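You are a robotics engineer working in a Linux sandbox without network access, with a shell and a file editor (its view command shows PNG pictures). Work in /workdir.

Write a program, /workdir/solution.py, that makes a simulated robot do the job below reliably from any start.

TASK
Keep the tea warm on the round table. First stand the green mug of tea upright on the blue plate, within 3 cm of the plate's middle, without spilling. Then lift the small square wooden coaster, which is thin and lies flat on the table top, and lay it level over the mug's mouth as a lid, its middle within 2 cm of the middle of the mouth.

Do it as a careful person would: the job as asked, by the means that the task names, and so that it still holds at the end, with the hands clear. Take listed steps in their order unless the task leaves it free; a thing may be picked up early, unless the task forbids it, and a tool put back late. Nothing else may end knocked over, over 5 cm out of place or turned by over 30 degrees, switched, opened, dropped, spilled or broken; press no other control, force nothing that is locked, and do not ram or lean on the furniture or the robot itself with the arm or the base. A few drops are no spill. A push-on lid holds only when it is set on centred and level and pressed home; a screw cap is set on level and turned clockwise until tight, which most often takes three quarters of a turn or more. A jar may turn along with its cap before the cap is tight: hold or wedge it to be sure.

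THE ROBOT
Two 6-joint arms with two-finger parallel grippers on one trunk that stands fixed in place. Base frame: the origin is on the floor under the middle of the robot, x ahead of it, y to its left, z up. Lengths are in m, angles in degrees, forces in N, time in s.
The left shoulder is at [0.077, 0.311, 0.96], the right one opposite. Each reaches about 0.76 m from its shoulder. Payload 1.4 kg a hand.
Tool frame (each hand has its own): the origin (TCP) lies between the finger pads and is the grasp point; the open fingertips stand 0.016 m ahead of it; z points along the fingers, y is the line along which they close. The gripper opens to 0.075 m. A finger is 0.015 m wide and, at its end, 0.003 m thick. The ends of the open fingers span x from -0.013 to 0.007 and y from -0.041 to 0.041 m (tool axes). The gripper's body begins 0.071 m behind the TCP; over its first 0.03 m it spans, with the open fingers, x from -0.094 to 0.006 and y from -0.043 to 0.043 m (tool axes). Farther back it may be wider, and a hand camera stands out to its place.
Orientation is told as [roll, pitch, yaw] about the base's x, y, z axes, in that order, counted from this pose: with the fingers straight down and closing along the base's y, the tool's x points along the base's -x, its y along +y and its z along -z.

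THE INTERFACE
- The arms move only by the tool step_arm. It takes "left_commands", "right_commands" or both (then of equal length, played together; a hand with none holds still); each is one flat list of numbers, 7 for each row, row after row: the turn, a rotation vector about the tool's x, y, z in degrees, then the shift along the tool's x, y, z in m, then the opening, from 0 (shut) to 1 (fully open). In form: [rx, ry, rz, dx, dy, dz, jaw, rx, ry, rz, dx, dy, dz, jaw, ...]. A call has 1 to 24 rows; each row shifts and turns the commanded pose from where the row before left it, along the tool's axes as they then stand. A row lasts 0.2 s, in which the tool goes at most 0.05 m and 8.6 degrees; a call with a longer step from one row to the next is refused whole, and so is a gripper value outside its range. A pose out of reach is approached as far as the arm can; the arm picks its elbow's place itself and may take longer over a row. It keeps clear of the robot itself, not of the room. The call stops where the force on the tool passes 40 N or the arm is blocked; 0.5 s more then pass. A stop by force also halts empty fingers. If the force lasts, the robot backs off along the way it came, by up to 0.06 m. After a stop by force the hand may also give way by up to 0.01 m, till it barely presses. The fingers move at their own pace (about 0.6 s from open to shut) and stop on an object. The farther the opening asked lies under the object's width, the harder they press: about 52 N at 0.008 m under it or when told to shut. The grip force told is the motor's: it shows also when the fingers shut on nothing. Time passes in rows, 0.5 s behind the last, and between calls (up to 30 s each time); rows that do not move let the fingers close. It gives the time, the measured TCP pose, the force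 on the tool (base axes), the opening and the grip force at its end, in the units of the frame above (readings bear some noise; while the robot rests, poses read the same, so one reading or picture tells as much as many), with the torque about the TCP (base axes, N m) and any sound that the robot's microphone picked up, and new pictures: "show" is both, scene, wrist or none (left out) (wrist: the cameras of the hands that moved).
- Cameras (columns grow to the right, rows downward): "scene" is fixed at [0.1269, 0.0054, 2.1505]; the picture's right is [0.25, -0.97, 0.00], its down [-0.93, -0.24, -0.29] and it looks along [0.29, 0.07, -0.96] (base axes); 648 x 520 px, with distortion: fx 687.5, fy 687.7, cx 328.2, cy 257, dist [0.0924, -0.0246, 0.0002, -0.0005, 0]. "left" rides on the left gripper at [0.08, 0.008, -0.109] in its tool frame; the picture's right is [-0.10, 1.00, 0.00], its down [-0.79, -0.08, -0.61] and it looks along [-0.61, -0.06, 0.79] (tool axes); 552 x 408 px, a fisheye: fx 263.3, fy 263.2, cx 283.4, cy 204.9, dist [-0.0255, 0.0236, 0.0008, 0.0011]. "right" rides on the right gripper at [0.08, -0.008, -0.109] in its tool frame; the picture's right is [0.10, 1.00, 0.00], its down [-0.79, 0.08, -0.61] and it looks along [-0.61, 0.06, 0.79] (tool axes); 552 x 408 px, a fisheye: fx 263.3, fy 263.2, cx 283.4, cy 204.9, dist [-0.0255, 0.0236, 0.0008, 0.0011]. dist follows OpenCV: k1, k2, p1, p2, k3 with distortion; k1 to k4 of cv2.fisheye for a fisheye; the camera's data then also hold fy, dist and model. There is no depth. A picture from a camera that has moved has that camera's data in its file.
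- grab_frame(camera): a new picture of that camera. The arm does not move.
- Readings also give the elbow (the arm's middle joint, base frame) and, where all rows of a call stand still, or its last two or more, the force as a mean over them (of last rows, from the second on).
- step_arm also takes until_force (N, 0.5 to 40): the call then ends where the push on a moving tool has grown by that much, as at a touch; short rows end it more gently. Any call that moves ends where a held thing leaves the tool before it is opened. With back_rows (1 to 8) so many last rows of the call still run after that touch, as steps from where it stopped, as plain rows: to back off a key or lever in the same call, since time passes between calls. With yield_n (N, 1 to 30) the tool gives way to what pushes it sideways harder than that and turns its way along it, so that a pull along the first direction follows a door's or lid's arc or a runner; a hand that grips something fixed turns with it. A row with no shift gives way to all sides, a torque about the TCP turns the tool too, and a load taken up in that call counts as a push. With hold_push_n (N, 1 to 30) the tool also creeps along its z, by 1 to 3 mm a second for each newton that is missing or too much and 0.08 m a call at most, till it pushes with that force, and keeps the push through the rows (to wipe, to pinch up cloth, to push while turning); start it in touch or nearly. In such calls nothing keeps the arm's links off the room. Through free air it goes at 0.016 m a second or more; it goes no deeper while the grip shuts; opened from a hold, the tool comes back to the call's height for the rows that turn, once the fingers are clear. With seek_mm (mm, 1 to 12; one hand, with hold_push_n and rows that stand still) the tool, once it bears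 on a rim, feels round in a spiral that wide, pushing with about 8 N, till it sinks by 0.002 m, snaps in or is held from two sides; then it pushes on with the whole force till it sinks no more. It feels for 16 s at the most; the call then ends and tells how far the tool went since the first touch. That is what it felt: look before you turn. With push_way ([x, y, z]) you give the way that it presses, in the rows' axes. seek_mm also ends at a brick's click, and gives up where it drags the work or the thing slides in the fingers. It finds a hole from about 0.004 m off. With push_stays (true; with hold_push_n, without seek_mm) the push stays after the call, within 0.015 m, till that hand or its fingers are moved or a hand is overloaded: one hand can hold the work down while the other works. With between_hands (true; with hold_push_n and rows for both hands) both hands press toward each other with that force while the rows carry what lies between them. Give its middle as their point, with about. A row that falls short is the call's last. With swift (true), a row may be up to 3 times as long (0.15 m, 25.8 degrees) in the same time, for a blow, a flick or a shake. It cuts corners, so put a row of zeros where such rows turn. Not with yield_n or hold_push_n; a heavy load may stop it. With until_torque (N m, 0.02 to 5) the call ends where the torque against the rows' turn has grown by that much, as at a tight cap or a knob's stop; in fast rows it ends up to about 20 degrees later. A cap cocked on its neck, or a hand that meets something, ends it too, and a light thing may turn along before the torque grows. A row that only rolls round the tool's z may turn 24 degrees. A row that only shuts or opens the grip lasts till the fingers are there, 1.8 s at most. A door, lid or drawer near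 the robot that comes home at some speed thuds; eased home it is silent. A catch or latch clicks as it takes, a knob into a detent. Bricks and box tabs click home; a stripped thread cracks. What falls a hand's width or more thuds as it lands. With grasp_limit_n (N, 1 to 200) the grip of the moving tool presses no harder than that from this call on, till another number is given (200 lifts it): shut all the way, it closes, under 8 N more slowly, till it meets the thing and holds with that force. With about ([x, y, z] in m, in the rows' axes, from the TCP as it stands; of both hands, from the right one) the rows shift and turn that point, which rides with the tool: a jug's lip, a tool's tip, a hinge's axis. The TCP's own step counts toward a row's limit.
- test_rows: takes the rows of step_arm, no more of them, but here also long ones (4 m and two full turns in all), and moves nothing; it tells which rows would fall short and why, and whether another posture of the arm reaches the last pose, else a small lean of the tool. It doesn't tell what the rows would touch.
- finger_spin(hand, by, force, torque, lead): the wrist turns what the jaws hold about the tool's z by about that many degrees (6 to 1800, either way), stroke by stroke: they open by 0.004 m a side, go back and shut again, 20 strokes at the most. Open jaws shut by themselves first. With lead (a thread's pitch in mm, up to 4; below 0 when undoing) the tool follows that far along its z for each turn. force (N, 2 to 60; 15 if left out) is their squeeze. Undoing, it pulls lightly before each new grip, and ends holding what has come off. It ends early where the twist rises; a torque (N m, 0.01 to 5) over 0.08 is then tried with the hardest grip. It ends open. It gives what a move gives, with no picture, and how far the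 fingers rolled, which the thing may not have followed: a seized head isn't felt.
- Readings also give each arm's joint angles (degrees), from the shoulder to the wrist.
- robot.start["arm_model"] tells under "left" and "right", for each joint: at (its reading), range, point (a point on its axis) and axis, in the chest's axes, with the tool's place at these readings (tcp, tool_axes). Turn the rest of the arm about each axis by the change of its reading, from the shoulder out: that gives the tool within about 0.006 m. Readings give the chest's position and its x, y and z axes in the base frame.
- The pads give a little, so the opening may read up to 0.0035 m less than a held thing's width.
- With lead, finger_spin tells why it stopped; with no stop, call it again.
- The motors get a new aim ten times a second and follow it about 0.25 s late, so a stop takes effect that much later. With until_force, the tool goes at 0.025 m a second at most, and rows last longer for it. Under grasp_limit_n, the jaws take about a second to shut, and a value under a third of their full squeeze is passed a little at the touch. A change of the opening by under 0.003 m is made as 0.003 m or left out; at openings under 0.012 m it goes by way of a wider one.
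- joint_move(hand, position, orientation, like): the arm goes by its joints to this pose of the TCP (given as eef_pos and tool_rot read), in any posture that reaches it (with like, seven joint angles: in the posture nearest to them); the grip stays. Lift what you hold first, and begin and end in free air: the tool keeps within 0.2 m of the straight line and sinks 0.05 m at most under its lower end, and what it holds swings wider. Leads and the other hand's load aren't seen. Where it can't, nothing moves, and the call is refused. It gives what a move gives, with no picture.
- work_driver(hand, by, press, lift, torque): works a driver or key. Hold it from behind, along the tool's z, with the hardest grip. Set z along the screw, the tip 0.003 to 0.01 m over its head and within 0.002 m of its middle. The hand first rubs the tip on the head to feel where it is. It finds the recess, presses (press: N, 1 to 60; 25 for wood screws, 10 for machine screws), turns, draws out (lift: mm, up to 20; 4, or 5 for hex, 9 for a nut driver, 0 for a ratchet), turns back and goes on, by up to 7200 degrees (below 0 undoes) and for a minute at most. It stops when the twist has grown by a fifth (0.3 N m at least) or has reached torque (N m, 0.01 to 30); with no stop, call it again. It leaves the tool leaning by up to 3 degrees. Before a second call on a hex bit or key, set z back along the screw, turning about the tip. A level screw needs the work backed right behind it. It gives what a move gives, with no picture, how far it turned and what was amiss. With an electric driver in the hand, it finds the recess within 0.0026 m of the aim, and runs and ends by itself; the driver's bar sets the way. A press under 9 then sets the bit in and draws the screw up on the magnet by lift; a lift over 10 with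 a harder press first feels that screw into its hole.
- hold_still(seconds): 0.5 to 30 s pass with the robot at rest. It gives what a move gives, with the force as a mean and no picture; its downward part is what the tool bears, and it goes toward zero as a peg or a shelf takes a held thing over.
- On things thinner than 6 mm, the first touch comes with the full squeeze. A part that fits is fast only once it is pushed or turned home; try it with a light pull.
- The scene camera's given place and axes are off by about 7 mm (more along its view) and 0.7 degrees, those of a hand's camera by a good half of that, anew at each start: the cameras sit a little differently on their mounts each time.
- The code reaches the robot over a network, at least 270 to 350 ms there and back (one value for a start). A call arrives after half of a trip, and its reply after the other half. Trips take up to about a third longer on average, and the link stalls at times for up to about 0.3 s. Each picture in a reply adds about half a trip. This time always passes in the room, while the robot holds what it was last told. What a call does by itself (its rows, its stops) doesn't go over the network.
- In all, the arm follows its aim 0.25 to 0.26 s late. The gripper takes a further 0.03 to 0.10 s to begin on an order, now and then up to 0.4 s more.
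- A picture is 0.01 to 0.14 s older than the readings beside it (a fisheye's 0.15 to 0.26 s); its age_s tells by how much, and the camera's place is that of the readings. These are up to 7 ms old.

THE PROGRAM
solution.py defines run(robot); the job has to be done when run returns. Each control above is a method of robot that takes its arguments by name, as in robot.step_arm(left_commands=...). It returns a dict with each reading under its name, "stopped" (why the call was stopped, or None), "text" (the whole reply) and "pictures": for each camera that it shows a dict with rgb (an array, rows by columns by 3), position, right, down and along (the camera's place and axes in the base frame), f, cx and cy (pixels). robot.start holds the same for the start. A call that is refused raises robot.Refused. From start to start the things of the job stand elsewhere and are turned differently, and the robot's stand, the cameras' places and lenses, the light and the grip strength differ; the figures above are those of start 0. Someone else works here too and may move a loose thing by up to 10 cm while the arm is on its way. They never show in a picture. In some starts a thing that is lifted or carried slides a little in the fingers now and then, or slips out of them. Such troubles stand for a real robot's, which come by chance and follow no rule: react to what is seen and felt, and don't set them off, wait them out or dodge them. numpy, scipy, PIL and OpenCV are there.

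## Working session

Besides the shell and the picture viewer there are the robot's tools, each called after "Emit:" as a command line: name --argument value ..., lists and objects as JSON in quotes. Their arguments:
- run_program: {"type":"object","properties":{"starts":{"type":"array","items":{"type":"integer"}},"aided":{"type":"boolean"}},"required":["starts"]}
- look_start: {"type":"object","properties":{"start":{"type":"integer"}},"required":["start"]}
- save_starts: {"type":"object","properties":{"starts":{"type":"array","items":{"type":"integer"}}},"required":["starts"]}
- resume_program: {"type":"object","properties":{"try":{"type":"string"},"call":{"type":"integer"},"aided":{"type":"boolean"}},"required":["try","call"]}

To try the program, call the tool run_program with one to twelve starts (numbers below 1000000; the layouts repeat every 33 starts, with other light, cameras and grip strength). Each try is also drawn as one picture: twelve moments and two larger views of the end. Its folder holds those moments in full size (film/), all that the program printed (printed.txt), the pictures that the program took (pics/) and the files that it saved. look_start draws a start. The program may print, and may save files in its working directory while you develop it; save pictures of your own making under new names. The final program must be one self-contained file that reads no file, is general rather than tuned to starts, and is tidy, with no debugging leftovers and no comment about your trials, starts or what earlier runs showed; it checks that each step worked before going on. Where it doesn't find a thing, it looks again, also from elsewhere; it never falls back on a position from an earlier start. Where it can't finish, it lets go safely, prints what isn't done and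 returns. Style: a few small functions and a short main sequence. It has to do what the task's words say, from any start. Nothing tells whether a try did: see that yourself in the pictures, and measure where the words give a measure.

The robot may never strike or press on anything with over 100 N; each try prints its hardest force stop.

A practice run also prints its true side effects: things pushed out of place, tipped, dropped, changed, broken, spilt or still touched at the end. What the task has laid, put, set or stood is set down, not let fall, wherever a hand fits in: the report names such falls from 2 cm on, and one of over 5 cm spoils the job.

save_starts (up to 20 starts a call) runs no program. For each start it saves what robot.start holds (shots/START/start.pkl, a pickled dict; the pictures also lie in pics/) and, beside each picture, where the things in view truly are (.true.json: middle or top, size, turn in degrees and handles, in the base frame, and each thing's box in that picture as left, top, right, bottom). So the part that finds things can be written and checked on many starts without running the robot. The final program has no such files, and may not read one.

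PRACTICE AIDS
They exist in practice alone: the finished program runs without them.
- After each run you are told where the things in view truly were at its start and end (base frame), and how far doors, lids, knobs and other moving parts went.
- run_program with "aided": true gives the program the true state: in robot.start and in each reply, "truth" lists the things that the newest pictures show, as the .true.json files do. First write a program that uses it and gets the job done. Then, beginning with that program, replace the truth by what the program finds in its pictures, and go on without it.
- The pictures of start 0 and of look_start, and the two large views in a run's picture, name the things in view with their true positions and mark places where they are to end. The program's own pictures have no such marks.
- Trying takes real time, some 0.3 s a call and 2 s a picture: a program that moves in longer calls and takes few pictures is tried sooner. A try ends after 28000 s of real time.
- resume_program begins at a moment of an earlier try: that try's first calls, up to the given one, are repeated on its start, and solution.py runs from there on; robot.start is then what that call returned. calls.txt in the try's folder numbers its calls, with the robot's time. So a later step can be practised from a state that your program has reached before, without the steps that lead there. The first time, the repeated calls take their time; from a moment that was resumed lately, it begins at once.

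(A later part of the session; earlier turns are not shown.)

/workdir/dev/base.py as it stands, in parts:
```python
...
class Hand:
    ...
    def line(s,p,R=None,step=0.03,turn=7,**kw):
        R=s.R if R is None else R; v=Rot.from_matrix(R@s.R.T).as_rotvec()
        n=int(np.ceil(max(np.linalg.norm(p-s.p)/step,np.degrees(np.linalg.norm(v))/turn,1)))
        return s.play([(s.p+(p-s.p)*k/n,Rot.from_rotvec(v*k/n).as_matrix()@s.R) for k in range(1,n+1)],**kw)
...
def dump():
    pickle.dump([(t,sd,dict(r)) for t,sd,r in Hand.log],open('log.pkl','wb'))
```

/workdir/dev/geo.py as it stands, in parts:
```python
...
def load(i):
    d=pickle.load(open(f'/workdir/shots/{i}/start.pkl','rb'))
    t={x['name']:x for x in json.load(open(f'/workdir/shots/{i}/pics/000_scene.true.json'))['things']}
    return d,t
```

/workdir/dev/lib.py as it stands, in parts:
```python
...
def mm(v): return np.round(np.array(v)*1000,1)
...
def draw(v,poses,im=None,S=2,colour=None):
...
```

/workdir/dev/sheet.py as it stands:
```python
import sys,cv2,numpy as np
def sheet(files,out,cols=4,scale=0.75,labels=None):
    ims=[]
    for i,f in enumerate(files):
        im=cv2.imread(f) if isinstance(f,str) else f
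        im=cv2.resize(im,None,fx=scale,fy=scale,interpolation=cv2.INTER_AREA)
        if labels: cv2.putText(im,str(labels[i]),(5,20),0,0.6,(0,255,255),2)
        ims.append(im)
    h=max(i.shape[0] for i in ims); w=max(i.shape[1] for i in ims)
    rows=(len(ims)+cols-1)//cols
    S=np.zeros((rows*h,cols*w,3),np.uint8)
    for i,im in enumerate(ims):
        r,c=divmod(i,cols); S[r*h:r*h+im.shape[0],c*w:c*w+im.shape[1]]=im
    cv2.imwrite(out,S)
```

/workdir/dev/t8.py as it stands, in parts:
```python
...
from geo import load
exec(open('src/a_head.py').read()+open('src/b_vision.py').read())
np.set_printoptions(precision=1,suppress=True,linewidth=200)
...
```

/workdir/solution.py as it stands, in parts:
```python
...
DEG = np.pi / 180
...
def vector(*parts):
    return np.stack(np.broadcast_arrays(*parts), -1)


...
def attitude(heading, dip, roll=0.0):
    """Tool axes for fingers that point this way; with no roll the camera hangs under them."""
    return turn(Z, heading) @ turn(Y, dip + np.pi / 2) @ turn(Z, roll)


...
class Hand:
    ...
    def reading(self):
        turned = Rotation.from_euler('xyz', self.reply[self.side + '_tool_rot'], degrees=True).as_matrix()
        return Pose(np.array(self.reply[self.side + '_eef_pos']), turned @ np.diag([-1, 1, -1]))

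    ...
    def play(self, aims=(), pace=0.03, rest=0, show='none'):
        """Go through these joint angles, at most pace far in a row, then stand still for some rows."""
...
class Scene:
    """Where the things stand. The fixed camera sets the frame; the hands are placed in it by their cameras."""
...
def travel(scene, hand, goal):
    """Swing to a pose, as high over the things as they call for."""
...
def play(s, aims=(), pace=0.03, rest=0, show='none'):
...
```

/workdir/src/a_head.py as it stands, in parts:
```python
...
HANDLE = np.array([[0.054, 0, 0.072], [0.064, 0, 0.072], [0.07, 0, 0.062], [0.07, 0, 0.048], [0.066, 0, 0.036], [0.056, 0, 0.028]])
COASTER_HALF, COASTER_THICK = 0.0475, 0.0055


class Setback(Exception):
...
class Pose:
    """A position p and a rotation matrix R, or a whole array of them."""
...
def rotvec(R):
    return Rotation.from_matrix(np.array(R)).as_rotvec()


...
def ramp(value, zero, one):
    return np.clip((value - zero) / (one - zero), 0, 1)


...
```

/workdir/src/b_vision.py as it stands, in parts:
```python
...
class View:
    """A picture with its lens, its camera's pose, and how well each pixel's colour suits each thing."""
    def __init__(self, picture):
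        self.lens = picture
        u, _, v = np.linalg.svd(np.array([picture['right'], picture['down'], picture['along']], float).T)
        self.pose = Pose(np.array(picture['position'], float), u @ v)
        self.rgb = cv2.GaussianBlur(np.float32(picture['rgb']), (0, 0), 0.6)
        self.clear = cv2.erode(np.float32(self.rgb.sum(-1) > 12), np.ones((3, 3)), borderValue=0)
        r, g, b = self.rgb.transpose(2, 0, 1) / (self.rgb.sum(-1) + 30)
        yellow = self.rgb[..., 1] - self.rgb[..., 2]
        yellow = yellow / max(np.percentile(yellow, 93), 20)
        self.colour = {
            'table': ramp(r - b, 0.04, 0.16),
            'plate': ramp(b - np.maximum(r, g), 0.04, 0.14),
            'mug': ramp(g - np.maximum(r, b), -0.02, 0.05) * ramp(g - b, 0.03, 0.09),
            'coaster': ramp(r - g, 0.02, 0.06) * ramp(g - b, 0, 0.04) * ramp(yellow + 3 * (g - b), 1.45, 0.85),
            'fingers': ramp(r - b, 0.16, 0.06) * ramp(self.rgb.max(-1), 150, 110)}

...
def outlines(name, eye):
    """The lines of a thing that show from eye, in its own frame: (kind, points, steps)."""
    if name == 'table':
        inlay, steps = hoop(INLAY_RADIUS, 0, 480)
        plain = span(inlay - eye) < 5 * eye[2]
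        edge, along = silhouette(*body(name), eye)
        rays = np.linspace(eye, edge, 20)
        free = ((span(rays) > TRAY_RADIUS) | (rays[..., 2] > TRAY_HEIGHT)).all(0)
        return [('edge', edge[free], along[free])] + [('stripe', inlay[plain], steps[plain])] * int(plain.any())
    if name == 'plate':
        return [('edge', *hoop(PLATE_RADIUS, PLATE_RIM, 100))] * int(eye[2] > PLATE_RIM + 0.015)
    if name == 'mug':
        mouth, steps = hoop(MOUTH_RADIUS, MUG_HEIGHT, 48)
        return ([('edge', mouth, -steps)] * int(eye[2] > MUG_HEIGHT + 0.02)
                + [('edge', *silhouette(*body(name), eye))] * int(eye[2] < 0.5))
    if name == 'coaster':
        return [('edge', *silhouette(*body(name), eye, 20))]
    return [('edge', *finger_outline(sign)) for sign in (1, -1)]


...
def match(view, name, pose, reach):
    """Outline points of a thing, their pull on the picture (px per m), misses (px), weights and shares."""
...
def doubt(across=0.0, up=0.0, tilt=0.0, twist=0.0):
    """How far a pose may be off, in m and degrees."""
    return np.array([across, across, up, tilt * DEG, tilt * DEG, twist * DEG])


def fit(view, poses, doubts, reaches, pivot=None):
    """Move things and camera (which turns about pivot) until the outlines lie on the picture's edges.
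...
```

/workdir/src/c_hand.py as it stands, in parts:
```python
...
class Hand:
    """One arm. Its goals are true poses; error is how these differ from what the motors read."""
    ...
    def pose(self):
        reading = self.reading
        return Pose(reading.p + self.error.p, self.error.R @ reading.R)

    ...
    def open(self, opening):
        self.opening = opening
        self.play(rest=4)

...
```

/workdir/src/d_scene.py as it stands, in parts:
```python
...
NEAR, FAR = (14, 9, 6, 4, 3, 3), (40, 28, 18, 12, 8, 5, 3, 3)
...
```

View /workdir/dev/a.png

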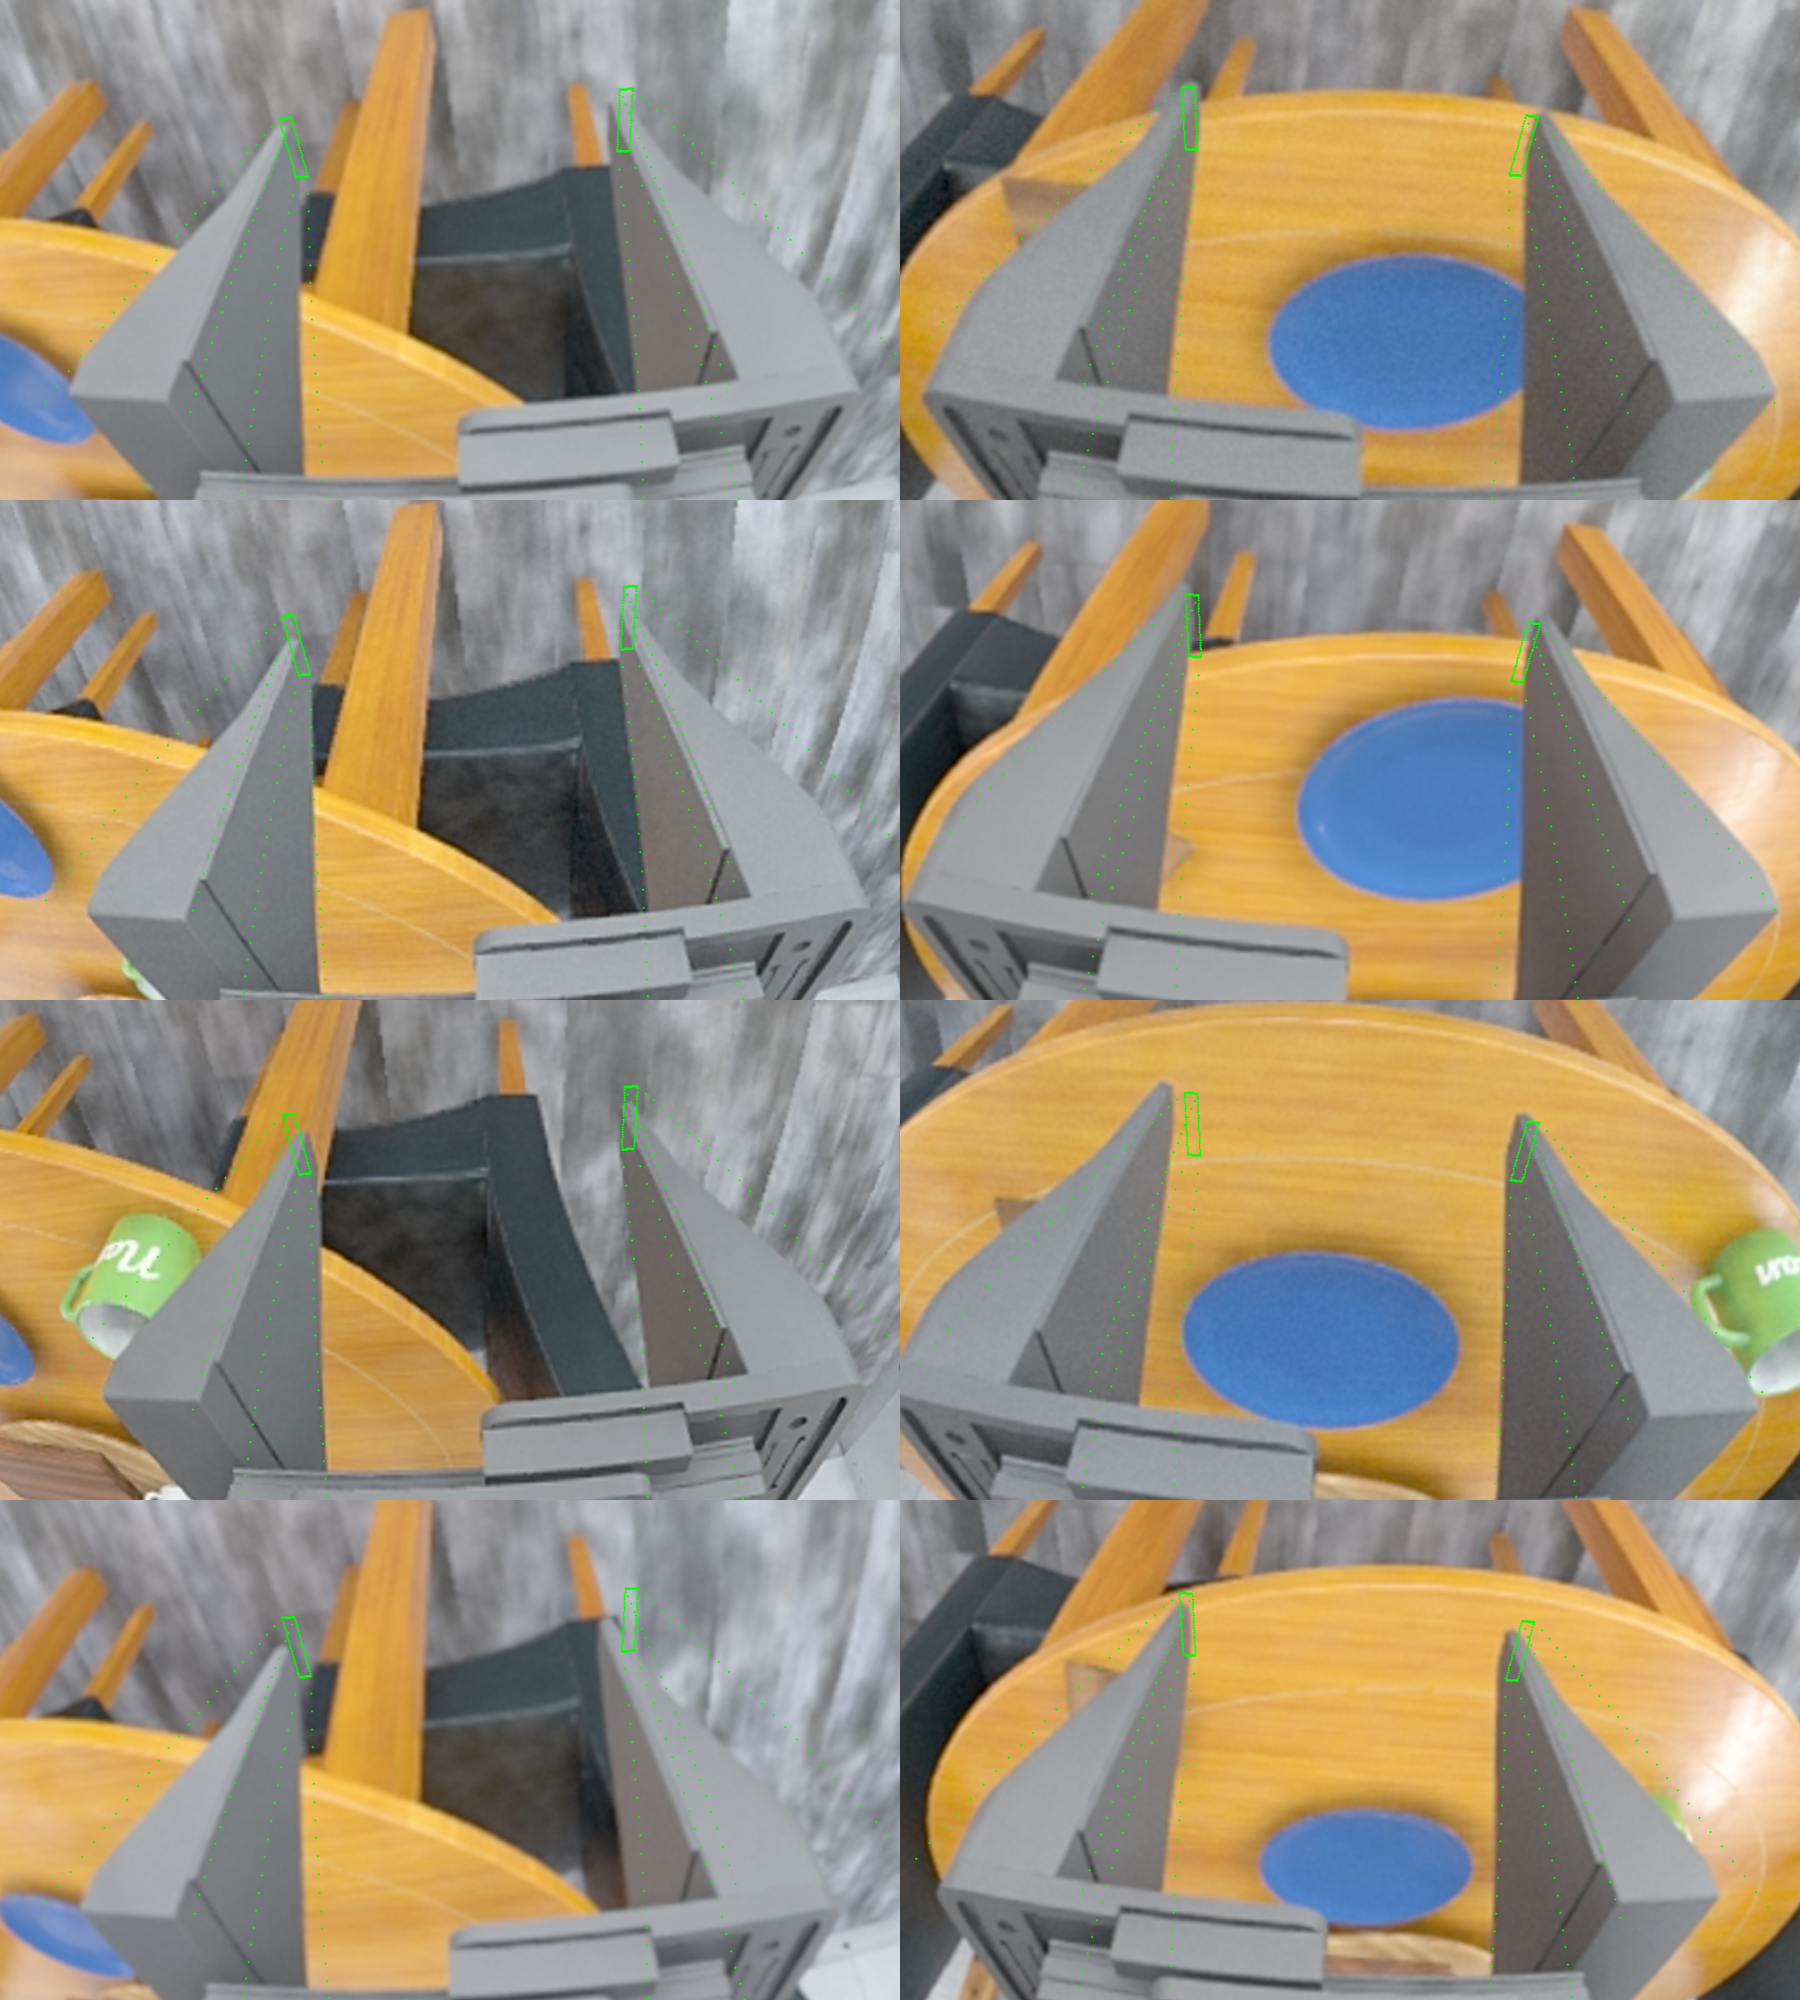

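```bash
cd /workdir && python3 - <<'E'
s=open('src/b_vision.py').read()
s=s.replace("""'fingers': ramp(r - b, 0.16, 0.06) * ramp(self.rgb.max(-1), 150, 110)}""","""'fingers': ramp(np.ptp([r, g, b], axis=0), 0.2, 0.08) * ramp(self.rgb.min(-1), 150, 120)}""")
s=s.replace("""    return [('edge', *finger_outline(sign)) for sign in (1, -1)]
""","""    lines = [np.vstack(np.linspace(side[:-1], side[1:], 6, endpoint=False, axis=1))
             for side in (OPEN_FINGER, OPEN_FINGER[::-1] * [1, -1, 1])]
    return [('edge', (line[1:] + line[:-1]) / 2, np.diff(line, axis=0)) for line in lines]
""")
open('src/b_vision.py','w').write(s)
s=open('src/a_head.py').read()
s=s.replace("""COASTER_HALF, COASTER_THICK = 0.0475, 0.0055
""","""COASTER_HALF, COASTER_THICK = 0.0475, 0.0055
OPEN_FINGER = np.array([[-50, 37.5, -45], [-27, 37.5, -15], [-3, 37.5, 16], [7, 38.5, 16], [7, 42, 2], [7, 46, -14], [7, 53, -30], [7, 58, -42]]) / 1000
""")
open('src/a_head.py','w').write(s)
E
cat > dev/t15.py <<'E'
import sys; sys.path.insert(0,'/workdir/dev')
from lib import *
import lib
from geo import load
class R: pass
V=[]
for i in range(33):
    r=R(); r.start,T=load(i)
    h=Hand(r,'right'); v=View(r.start['pictures']['right']); v.pose=Pose(np.array([0.08,-0.008,-0.109]),h.mount.R)
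    for k in ('table','plate','coaster'): del v.colour[k]
    V.append(v)
def cal(v):
    return fit(v,{'fingers':Pose(np.zeros(3))},{'fingers':doubt(),'camera':doubt(0.004,0.004,0.25,0.25)},NEAR)
def show():
    ims=[]
    for v in V[:6]:
        p,s=cal(v); ims.append(draw(v,p,S=3)[3*130:3*330,3*100:3*460])
    sheet(ims,'dev/a.png',2,0.8)
if __name__=='__main__':
    for v in V[:12]:
        p,s=cal(v); print(mm(p['camera'].p-v.pose.p),s)
    show()
E
python3 dev/t15.py
```

```text
[ 0.7 -0.5  0.6] {'fingers': (np.float64(1.7390214834972226), np.float64(0.023295727990312133))}
[-1.   1.9 -0.9] {'fingers': (np.float64(7.0379622384669), np.float64(0.09572861648085694))}
[-1.4  0.8 -0.7] {'fingers': (np.float64(5.09289141106865), np.float64(0.06830254533521257))}
[ 1.2  2.5 -0.5] {'fingers': (np.float64(2.341508616597199), np.float64(0.03132862071668402))}
[-5.2  2.3 -2.3] {'fingers': (np.float64(9.0), np.float64(0.12245385038940663))}
[-1.8  6.4 -0.9] {'fingers': (np.float64(10.413152355816745), np.float64(0.13957907586253804))}
[-0.8 -0.5 -0.2] {'fingers': (np.float64(3.0), np.float64(0.040173406071926175))}
[ 2.6 -3.4  0.9] {'fingers': (np.float64(1.5241414448176922), np.float64(0.020443996900955334))}
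[1.6 1.5 0.4] {'fingers': (np.float64(0.7335079036769078), np.float64(0.009832811448605877))}
[ 0.1 -0.6  0.2] {'fingers': (np.float64(0.6286526597307497), np.float64(0.008424043290511598))}
[0.9 1.6 0. ] {'fingers': (np.float64(5.037999526220026), np.float64(0.0675909521527789))}
[-0.7 -1.1  0.1] {'fingers': (np.float64(2.129731224527154), np.float64(0.028538342506275308))}
```

View /workdir/dev/a.png

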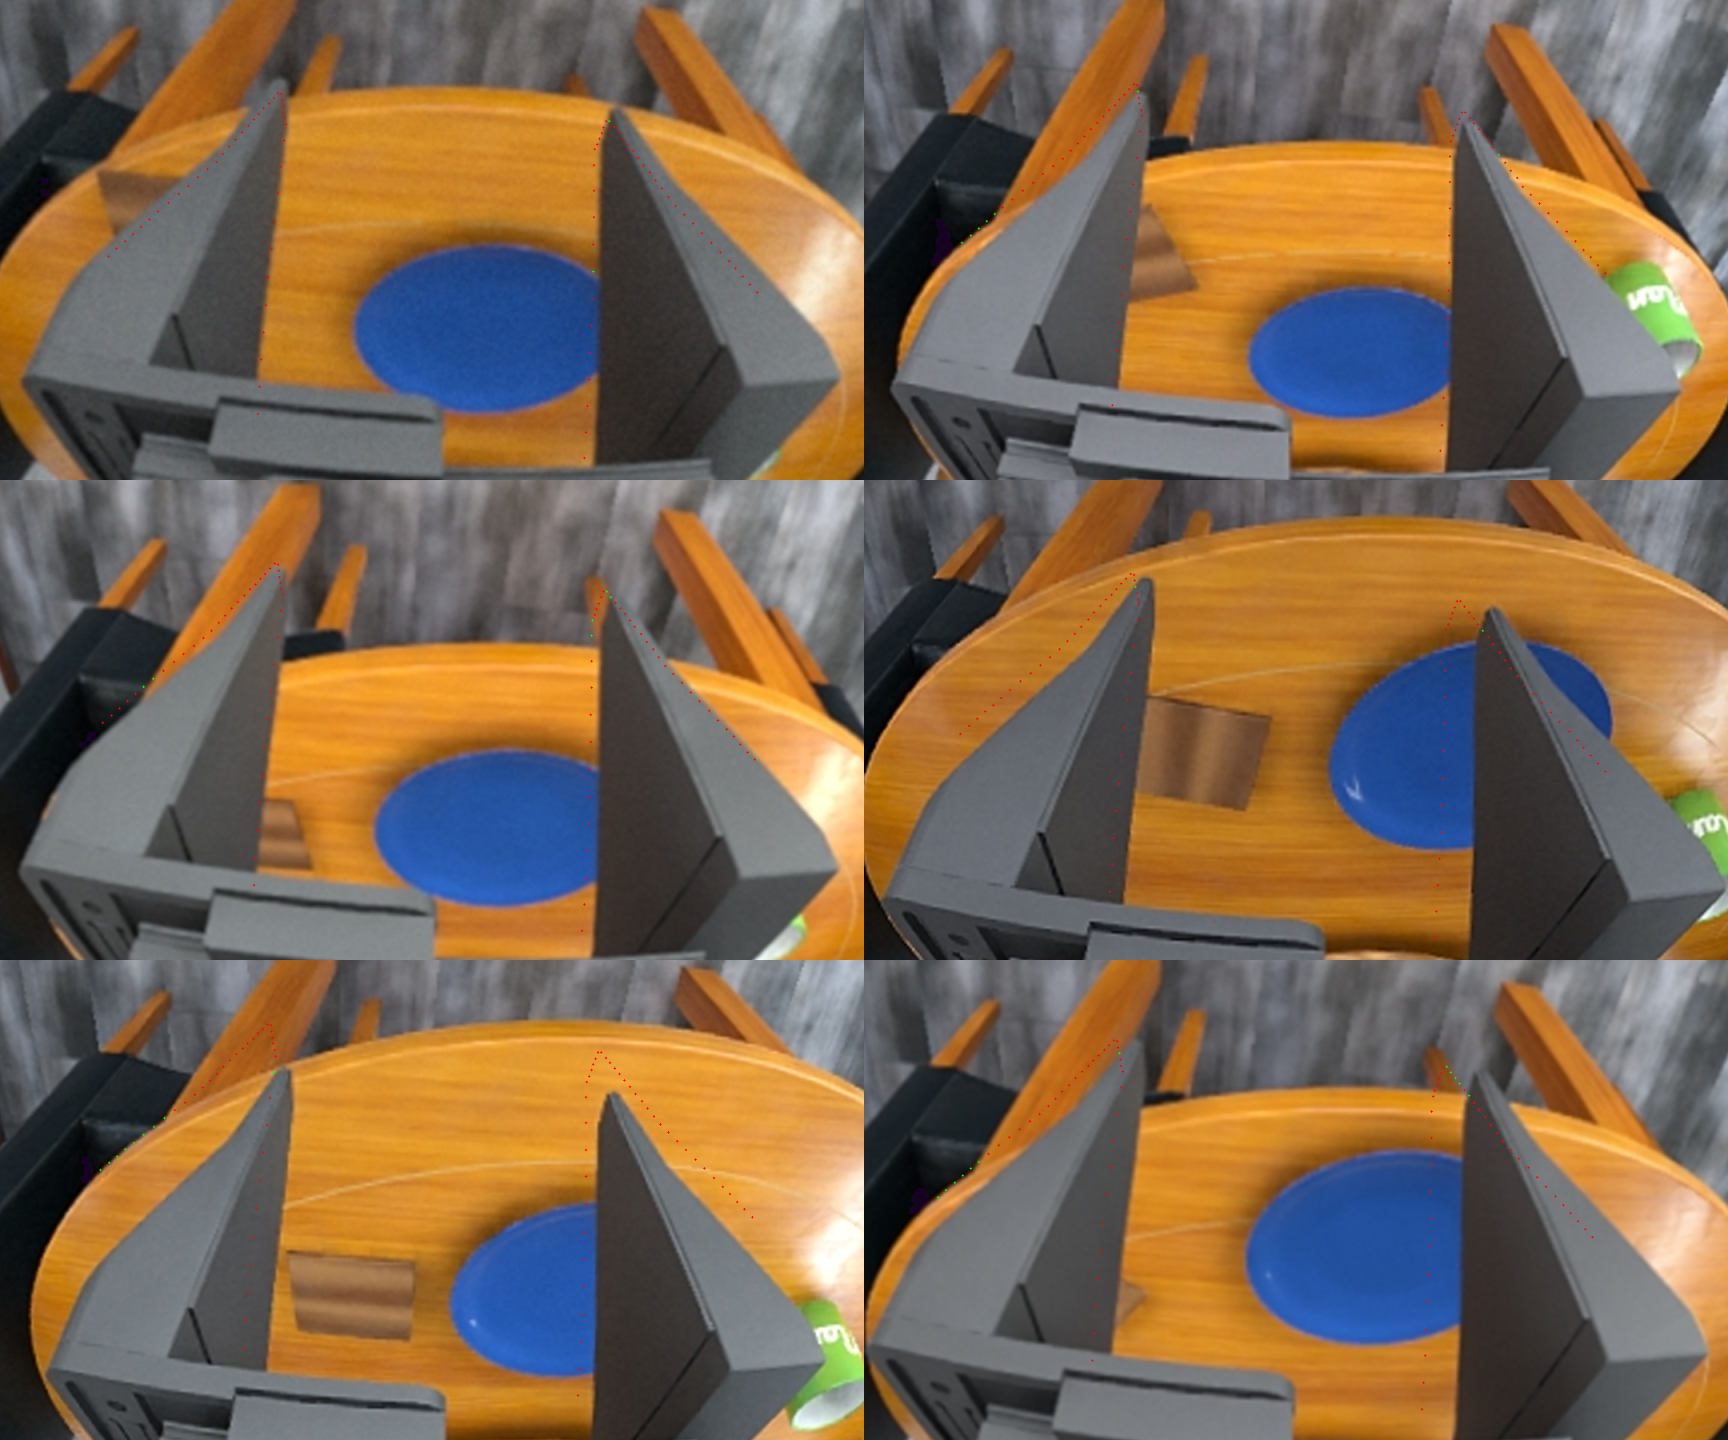

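```bash
cd /workdir && sed -i 's/for side in (OPEN_FINGER, OPEN_FINGER\[::-1\] \* \[1, -1, 1\])/for side in (OPEN_FINGER[::-1], OPEN_FINGER * [1, -1, 1])/' src/b_vision.py && python3 dev/t15.py | head -5; cat src/[a-z]_*.py > solution.py && cat >> solution.py <<'E'

def run(robot):
    import pickle
    scene = Scene(robot); out = []
    for hand in scene.hands:
        travel(scene, hand, Pose(vector(0.46, 0.22 * hand.outward, 1.0), attitude(-15 * hand.outward * DEG, 76 * DEG)))
        hand.play(rest=2, show='wrist')
        out.append((hand.side, hand.reply['pictures'][hand.side], hand.reading.p.copy(), hand.reading.R.copy(), hand.gap))
    pickle.dump(out, open('cal.pkl', 'wb'))
E
```

```text
[-3.1 -1.3  1.3] {'fingers': (np.float64(66.36161563859042), np.float64(0.8853995533198444))}
[ 1.3  0.3 -0.7] {'fingers': (np.float64(55.427131963642594), np.float64(0.7759358361716368))}
[-2.  -0.7  2.1] {'fingers': (np.float64(53.428362197051484), np.float64(0.7122637982059121))}
[-1.9 -3.2  5.7] {'fingers': (np.float64(63.8767351235203), np.float64(0.8460493974595564))}
[ 4.  -2.6  1.2] {'fingers': (np.float64(68.12278103922905), np.float64(0.9138883059895578))}
```

Emit:
run_program --starts '[4,5,6,7,8,9,10,11,12,13,14,19]' --aided true

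```text
start 4: the program ran to its end; ended at 9 s after 4 calls; force stops 0; side effects: none; picture: runs/016_start4/film.png
truly, at the start (base frame, m): green mug middle [0.626, 0.216, 0.826], turned -90.0 degrees; waffle plate top [0.577, -0.002, 0.786], turned -87.0 degrees; wooden coaster middle [0.614, -0.174, 0.783], turned 92.0 degrees; side plate middle [0.577, -0.002, 0.79], turned -87.0 degrees
truly, at the end (base frame, m): green mug middle [0.626, 0.216, 0.826], turned -90.0 degrees; waffle plate top [0.577, -0.002, 0.786], turned -87.0 degrees; wooden coaster middle [0.614, -0.174, 0.783], turned 92.0 degrees; side plate middle [0.577, -0.002, 0.79], turned -87.0 degrees

start 5: the program ran to its end; ended at 8 s after 4 calls; force stops 0; side effects: none; picture: runs/016_start5/film.png
truly, at the start (base frame, m): green mug middle [0.67, 0.139, 0.826], turned -90.0 degrees; waffle plate top [0.538, -0.058, 0.786], turned -3.0 degrees; wooden coaster middle [0.637, -0.294, 0.783], turned -28.0 degrees; side plate middle [0.538, -0.058, 0.79], turned -3.0 degrees
truly, at the end (base frame, m): green mug middle [0.67, 0.139, 0.826], turned -90.0 degrees; waffle plate top [0.538, -0.058, 0.786], turned -3.0 degrees; wooden coaster middle [0.637, -0.294, 0.783], turned -28.0 degrees; side plate middle [0.538, -0.058, 0.79], turned -3.0 degrees

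start 6: the program ran to its end; ended at 8 s after 4 calls; force stops 0; side effects: none; picture: runs/016_start6/film.png
truly, at the start (base frame, m): green mug middle [0.6, 0.187, 0.826], turned -90.0 degrees; waffle plate top [0.539, -0.011, 0.786], turned 97.0 degrees; wooden coaster middle [0.586, -0.264, 0.783], turned -147.0 degrees; side plate middle [0.539, -0.011, 0.79], turned 97.0 degrees
truly, at the end (base frame, m): green mug middle [0.6, 0.187, 0.826], turned -90.0 degrees; waffle plate top [0.539, -0.011, 0.786], turned 97.0 degrees; wooden coaster middle [0.586, -0.264, 0.783], turned -147.0 degrees; side plate middle [0.539, -0.011, 0.79], turned 97.0 degrees

start 7: the program ran to its end; ended at 8 s after 4 calls; force stops 0; side effects: none; picture: runs/016_start7/film.png
truly, at the start (base frame, m): green mug middle [0.622, 0.266, 0.826], turned -90.0 degrees; waffle plate top [0.516, 0.016, 0.786], turned 140.0 degrees; wooden coaster middle [0.582, -0.242, 0.783], turned -11.0 degrees; side plate middle [0.516, 0.016, 0.79], turned 140.0 degrees
truly, at the end (base frame, m): green mug middle [0.622, 0.266, 0.826], turned -90.0 degrees; waffle plate top [0.516, 0.016, 0.786], turned 140.0 degrees; wooden coaster middle [0.582, -0.242, 0.783], turned -11.0 degrees; side plate middle [0.516, 0.016, 0.79], turned 140.0 degrees

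start 8: the program ran to its end; ended at 9 s after 4 calls; force stops 0; side effects: none; picture: runs/016_start8/film.png
truly, at the start (base frame, m): green mug middle [0.565, 0.265, 0.826], turned -90.0 degrees; waffle plate top [0.526, 0.031, 0.786], turned -7.0 degrees; wooden coaster middle [0.553, -0.209, 0.783], turned 156.0 degrees; side plate middle [0.526, 0.031, 0.79], turned -7.0 degrees
truly, at the end (base frame, m): green mug middle [0.565, 0.265, 0.826], turned -90.0 degrees; waffle plate top [0.526, 0.031, 0.786], turned -7.0 degrees; wooden coaster middle [0.553, -0.209, 0.783], turned 156.0 degrees; side plate middle [0.526, 0.031, 0.79], turned -7.0 degrees

start 9: the program ran to its end; ended at 9 s after 4 calls; force stops 0; side effects: none; picture: runs/016_start9/film.png
truly, at the start (base frame, m): green mug middle [0.642, 0.15, 0.826], turned -90.0 degrees; waffle plate top [0.73, -0.082, 0.786], turned -100.0 degrees; wooden coaster middle [0.573, -0.295, 0.783], turned 173.0 degrees
truly, at the end (base frame, m): green mug middle [0.642, 0.15, 0.826], turned -90.0 degrees; waffle plate top [0.73, -0.082, 0.786], turned -100.0 degrees; wooden coaster middle [0.573, -0.295, 0.783], turned 173.0 degrees; side plate middle [0.73, -0.082, 0.79], turned -100.0 degrees

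start 10: the program ran to its end; ended at 8 s after 4 calls; force stops 0; side effects: none; picture: runs/016_start10/film.png
truly, at the start (base frame, m): green mug middle [0.621, 0.108, 0.826], turned -90.0 degrees; waffle plate top [0.574, -0.106, 0.786], turned 154.0 degrees; wooden coaster middle [0.579, -0.316, 0.783], turned 66.0 degrees; side plate middle [0.574, -0.106, 0.79], turned 154.0 degrees
truly, at the end (base frame, m): green mug middle [0.621, 0.108, 0.826], turned -90.0 degrees; waffle plate top [0.574, -0.106, 0.786], turned 154.0 degrees; wooden coaster middle [0.579, -0.316, 0.783], turned 66.0 degrees; side plate middle [0.574, -0.106, 0.79], turned 154.0 degrees

start 11: the program ran to its end; ended at 8 s after 4 calls; force stops 0; side effects: none; picture: runs/016_start11/film.png
truly, at the start (base frame, m): green mug middle [0.662, 0.115, 0.826], turned -90.0 degrees; waffle plate top [0.557, -0.102, 0.786], turned -144.0 degrees; wooden coaster middle [0.661, -0.316, 0.783], turned -105.0 degrees; side plate middle [0.557, -0.102, 0.79], turned -144.0 degrees
truly, at the end (base frame, m): green mug middle [0.662, 0.115, 0.826], turned -90.0 degrees; waffle plate top [0.557, -0.102, 0.786], turned -144.0 degrees; wooden coaster middle [0.661, -0.316, 0.783], turned -105.0 degrees; side plate middle [0.557, -0.102, 0.79], turned -144.0 degrees

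start 12: the program ran to its end; ended at 9 s after 4 calls; force stops 0; side effects: none; picture: runs/016_start12/film.png
truly, at the start (base frame, m): green mug middle [0.561, 0.208, 0.826], turned -90.0 degrees; waffle plate top [0.546, -0.056, 0.786], turned -5.0 degrees; wooden coaster middle [0.593, -0.24, 0.783], turned -60.0 degrees; side plate middle [0.546, -0.056, 0.79], turned -5.0 degrees
truly, at the end (base frame, m): green mug middle [0.561, 0.208, 0.826], turned -90.0 degrees; waffle plate top [0.546, -0.056, 0.786], turned -5.0 degrees; wooden coaster middle [0.593, -0.24, 0.783], turned -60.0 degrees; side plate middle [0.546, -0.056, 0.79], turned -5.0 degrees

start 13: the program ran to its end; ended at 8 s after 4 calls; force stops 0; side effects: none; picture: runs/016_start13/film.png
truly, at the start (base frame, m): green mug middle [0.55, 0.253, 0.826], turned -90.0 degrees; waffle plate top [0.578, 0.038, 0.786], turned 92.0 degrees; wooden coaster middle [0.626, -0.16, 0.783], turned -26.0 degrees; side plate middle [0.578, 0.038, 0.79], turned 92.0 degrees
truly, at the end (base frame, m): green mug middle [0.55, 0.253, 0.826], turned -90.0 degrees; waffle plate top [0.578, 0.038, 0.786], turned 92.0 degrees; wooden coaster middle [0.626, -0.16, 0.783], turned -26.0 degrees; side plate middle [0.578, 0.038, 0.79], turned 92.0 degrees

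start 14: the program ran to its end; ended at 8 s after 4 calls; force stops 0; side effects: none; picture: runs/016_start14/film.png
truly, at the start (base frame, m): green mug middle [0.63, 0.27, 0.826], turned -90.0 degrees; waffle plate top [0.654, 0.011, 0.786], turned -60.0 degrees; wooden coaster middle [0.64, -0.244, 0.783], turned 1.0 degrees
truly, at the end (base frame, m): green mug middle [0.63, 0.27, 0.826], turned -90.0 degrees; waffle plate top [0.654, 0.011, 0.786], turned -60.0 degrees; wooden coaster middle [0.64, -0.244, 0.783], turned 1.0 degrees; side plate middle [0.654, 0.011, 0.79], turned -60.0 degrees

start 19: the program ran to its end; ended at 8 s after 4 calls; force stops 0; side effects: none; picture: runs/016_start19/film.png
truly, at the start (base frame, m): green mug middle [0.511, 0.195, 0.826], turned -90.0 degrees; waffle plate top [0.616, -0.098, 0.786], turned -97.0 degrees; wooden coaster middle [0.565, -0.284, 0.783], turned -87.0 degrees; side plate middle [0.616, -0.098, 0.79], turned -97.0 degrees
truly, at the end (base frame, m): green mug middle [0.511, 0.195, 0.826], turned -90.0 degrees; waffle plate top [0.616, -0.098, 0.786], turned -97.0 degrees; wooden coaster middle [0.565, -0.284, 0.783], turned -87.0 degrees; side plate middle [0.616, -0.098, 0.79], turned -97.0 degrees
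```

```bash
cd /workdir && cat > dev/t16.py <<'E'
import sys; sys.path.insert(0,'/workdir/dev')
from lib import *
import lib
from geo import load
class R: pass
V=[]
def add(pic,side,Rm,tag):
    v=View(pic); v.pose=Pose(np.array([0.08,0.008 if side=='left' else -0.008,-0.109]),Rm); v.tag=tag
    for k in ('table','plate','coaster'): del v.colour[k]
    V.append(v)
done=set()
for d in sorted(glob.glob('runs/016_*')):
    done.add(int(d.split('start')[1]))
    for side,pic,p,Rr,gap in pickle.load(open(d+'/cal.pkl','rb')):
        add(pic,side,Rr.T@View(pic).pose.R,d[-7:]+side)
for i in range(33):
    if i in done: continue
    r=R(); r.start,T=load(i); add(r.start['pictures']['right'],'right',Hand(r,'right').mount.R,str(i))
def cal(v,reach=NEAR):
    return fit(v,{'fingers':Pose(np.zeros(3))},{'fingers':doubt(),'camera':doubt(0.004,0.004,0.25,0.25)},reach)
F=np.array([[-50,37.5,-45],[-27,37.5,-15],[-3,37.5,16],[7,38.5,16],[7,41.5,2],[7,45,-12],[7,51,-25],[7,59,-38],[7,65,-50]])/1000
free=[(0,0),(1,0),(2,0),(3,2),(4,1),(5,1),(6,1),(7,1),(8,1)]
def setF(F): lib.OPEN_FINGER=F
for it in range(6):
    setF(F); n=len(free); A=[];b=[]; offs=[]
    for k,v in enumerate(V):
        p,s=cal(v); keep=v.pose; v.pose=p['camera']; off=p['camera'].p-keep.p; offs.append(off)
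        pts,pull,miss,w,sh=match(v,'fingers',p['fingers'],3)
        J=[]
        for (i,j) in free:
            G=F.copy(); G[i,j]+=1e-4; setF(G); q=np.vstack([o[1] for o in outlines('fingers',Z)]); setF(F)
            J.append(((q-pts)/1e-4*pull).sum(1))
        row=np.zeros((len(pts),n+3*len(V))); row[:,:n]=np.array(J).T; row[:,n+3*k:n+3*k+3]=-pull
        ww=np.sqrt(w/(1+miss**2))[:,None]; A.append(row*ww); b.append(miss*ww[:,0])
        pr=np.zeros((3,n+3*len(V))); pr[:,n+3*k:n+3*k+3]=np.eye(3)/0.001; A.append(pr); b.append(-off/0.001)
        v.pose=keep
    pr=np.zeros((n,n+3*len(V))); pr[:,:n]=np.eye(n)/0.005; A.append(pr); b.append(np.zeros(n))
    x=np.linalg.lstsq(np.vstack(A),np.concatenate(b),rcond=None)[0]
    for (i,j),d in zip(free,x): F[i,j]+=d
    print(mm(x[:n]),'mean',mm(np.mean(offs,0)),'sd',mm(np.std(offs,0)))
print(mm(F).tolist()); setF(F)
ims=[]
for v in V:
    p,s=cal(v); p2,s2=cal(v,FAR[1:]); print(v.tag,mm(p['camera'].p-v.pose.p),rotvec(p['camera'].R@v.pose.R.T)/DEG,'%.2f'%s['fingers'][1],mm(p2['camera'].p-p['camera'].p))
    if len(ims)<8: ims.append(draw(v,p,S=3)[3*130:3*330,3*100:3*460])
sheet(ims,'dev/a.png',2,0.75)
E
python3 dev/t16.py
```

```text
[ 2.2 -0.5 -1.5  0.6  0.4 -0.7 -1.3 -4.   3. ] mean [0.1 0.7 0.5] sd [3.3 2.7 2.5]
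[ 0.4 -0.2 -0.5  1.3  0.1  0.1  0.1  0.1 -3.5] mean [-0.5  0.7  0.2] sd [3.3 2.8 2.7]
[ 0.2  0.  -0.2  0.  -0.1 -0.1 -0.1 -0.  -4.8] mean [-0.5  0.7  0.5] sd [3.3 2.8 2.7]
[ 0.  -0.  -0.   0.  -0.  -0.  -0.1 -0.   0.3] mean [-0.6  0.7  0.2] sd [3.4 2.8 2.7]
[-0. -0.  0. -0. -0. -0. -0. -0.  0.] mean [-0.6  0.7  0.3] sd [3.4 2.8 2.8]
[ 0.  0. -0. -0. -0. -0. -0. -0.  0.] mean [-0.6  0.7  0.3] sd [3.4 2.8 2.8]
[[-47.2, 37.5, -45.0], [-27.8, 37.5, -15.0], [-5.2, 37.5, 16.0], [7.0, 38.5, 18.0], [7.0, 41.9, 2.0], [7.0, 44.3, -12.0], [7.0, 49.6, -25.0], [7.0, 55.1, -38.0], [7.0, 60.1, -50.0]]
start10left [-5.9 -0.2  0.4] [ 0.1 -0.  -0. ] 0.94 [-0. -0.  0.]
start10right [-0.7 -1.7  1.9] [-0.  0.  0.] 0.92 [ 0. -0. -0.]
start11left [-1.8  1.4 -1.7] [-0.  -0.1  0. ] 0.93 [-0. -0. -0.]
start11right [0.8 0.9 3.1] [-0.  0. -0.] 0.85 [ 0. -0. -0.]
start12left [-0.3 -0.9  3.8] [ 0. -0. -0.] 0.92 [ 0. -0. -0.]
start12right [-4.7 -0.3  3.4] [-0.2 -0.   0.1] 0.92 [ 0.  0. -0.]
start13left [-4.  -1.1  5.7] [ 0.1 -0.  -0. ] 0.94 [-0.  0.  0.]
start13right [-3.6  2.5  1.6] [-0.2 -0.   0.1] 0.94 [0. 0. 0.]
start14left [ 3.4 -2.1  0.4] [-0.1 -0.   0.1] 0.90 [ 0. -0.  0.]
start14right [-1.9 -3.6 -0.3] [-0.1 -0.   0.1] 0.94 [ 0. -0. -0.]
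start19left [ 6.  -1.4 -6. ] [-0.1 -0.   0.1] 0.92 [-0. -0.  0.]
start19right [-5.   4.3  3.2] [-0. -0. -0.] 0.94 [0. 0. 0.]
_start4left [ 1.9 -1.8 -4.1] [ 0.1  0.  -0. ] 0.92 [-0.  0.  0.]
_start4right [ 3.1 -2.6  1.1] [-0.2  0.   0.1] 0.94 [ 0. -0.  0.]
_start5left [ 5.3 -0.  -2.2] [-0. -0.  0.] 0.95 [-0.  0.  0.]
_start5right [-5.1  0.2  4. ] [ 0.1 -0.  -0.1] 0.92 [ 0.  0. -0.]
_start6left [-3.4 -3.9 -0.4] [-0.1  0.   0.1] 0.91 [-0. -0. -0.]
_start6right [ 0.8 -1.5  1. ] [ 0.1  0.  -0. ] 0.93 [ 0. -0. -0.]
_start7left [ 0.6  2.9 -3.3] [-0. -0. -0.] 0.94 [-0. -0.  0.]
_start7right [-5.   1.   3.3] [ 0.  0. -0.] 0.95 [ 0. -0. -0.]
_start8left [ 3.2 -5.1 -0.2] [0. 0. 0.] 0.91 [-0.  0.  0.]
_start8right [-4.5 -0.2 -2.2] [ 0. -0.  0.] 0.91 [-0. -0.  0.]
_start9left [ 8.   3.8 -4.2] [-0.1  0.   0.1] 0.93 [0. 0. 0.]
_start9right [ 4.5  2.5 -4.6] [-0.1  0.   0. ] 0.94 [ 0. -0. -0.]
0 [-4.1 -1.2  1.6] [-0.  0.  0.] 0.87 [ 0. -0.  0.]
1 [ 0.3  0.4 -0.8] [-0.  0. -0.] 0.80 [-0.  0.  0.]
2 [-3.  -0.7  2.3] [ 0. -0. -0.] 0.71 [-0. -0.  0.]
3 [-2.9 -3.   6. ] [-0.1  0.   0.1] 0.91 [ 0. -0. -0.]
15 [-0.1  2.4 -2.7] [ 0.  0. -0.] 0.89 [-0.  0.  0.]
16 [4.3 3.4 0.1] [-0.1 -0.   0. ] 0.89 [-0. -0.  0.]
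17 [ 0.7  2.  -0.5] [-0.1 -0.   0. ] 0.74 [ 0. -0. -0.]
18 [ 2.   0.7 -1.1] [-0.1  0.   0. ] 0.92 [ 0.  0. -0.]
20 [ 0.8  4.  -2.8] [ 0.1  0.  -0.1] 0.94 [-0.  0.  0.]
21 [-2.3  4.   2.4] [ 0.2 -0.  -0.1] 0.78 [ 0.  -0.  -0.1]
22 [ 1.  -0.3 -4.2] [ 0.1  0.  -0.1] 0.90 [-0.  0.  0.]
23 [-0.4  4.8  1. ] [-0.1  0.  -0. ] 0.66 [-0.  0.  0.]
24 [-4.9  2.1  1.4] [-0.  0. -0.] 0.63 [ 0. -0. -0.]
25 [-3.4  1.2  0. ] [-0. -0.  0.] 0.82 [-0.  0. -0.]
26 [-0.8 -3.4  2.4] [-0.1  0.   0.1] 0.83 [ 0. -0. -0.]
27 [-0.1  5.7  0.4] [-0.   0.  -0.1] 0.79 [ 0. -0. -0.]
28 [ 3.   1.5 -0.3] [-0.  0. -0.] 0.91 [ 0. -0.  0.]
29 [-4.  5.  5.] [ 0.  -0.  -0.1] 0.71 [0. 0. 0.]
30 [-2.5  7.6 -0.2] [-0.1 -0.  -0. ] 0.88 [-0.  -0.   0.1]
31 [-0.6  2.4 -0.7] [-0.  0.  0.] 0.62 [ 0. -0. -0.]
32 [-2.  -0.5 -0.5] [ 0.  -0.1 -0. ] 0.93 [-0.  0.  0.]
```

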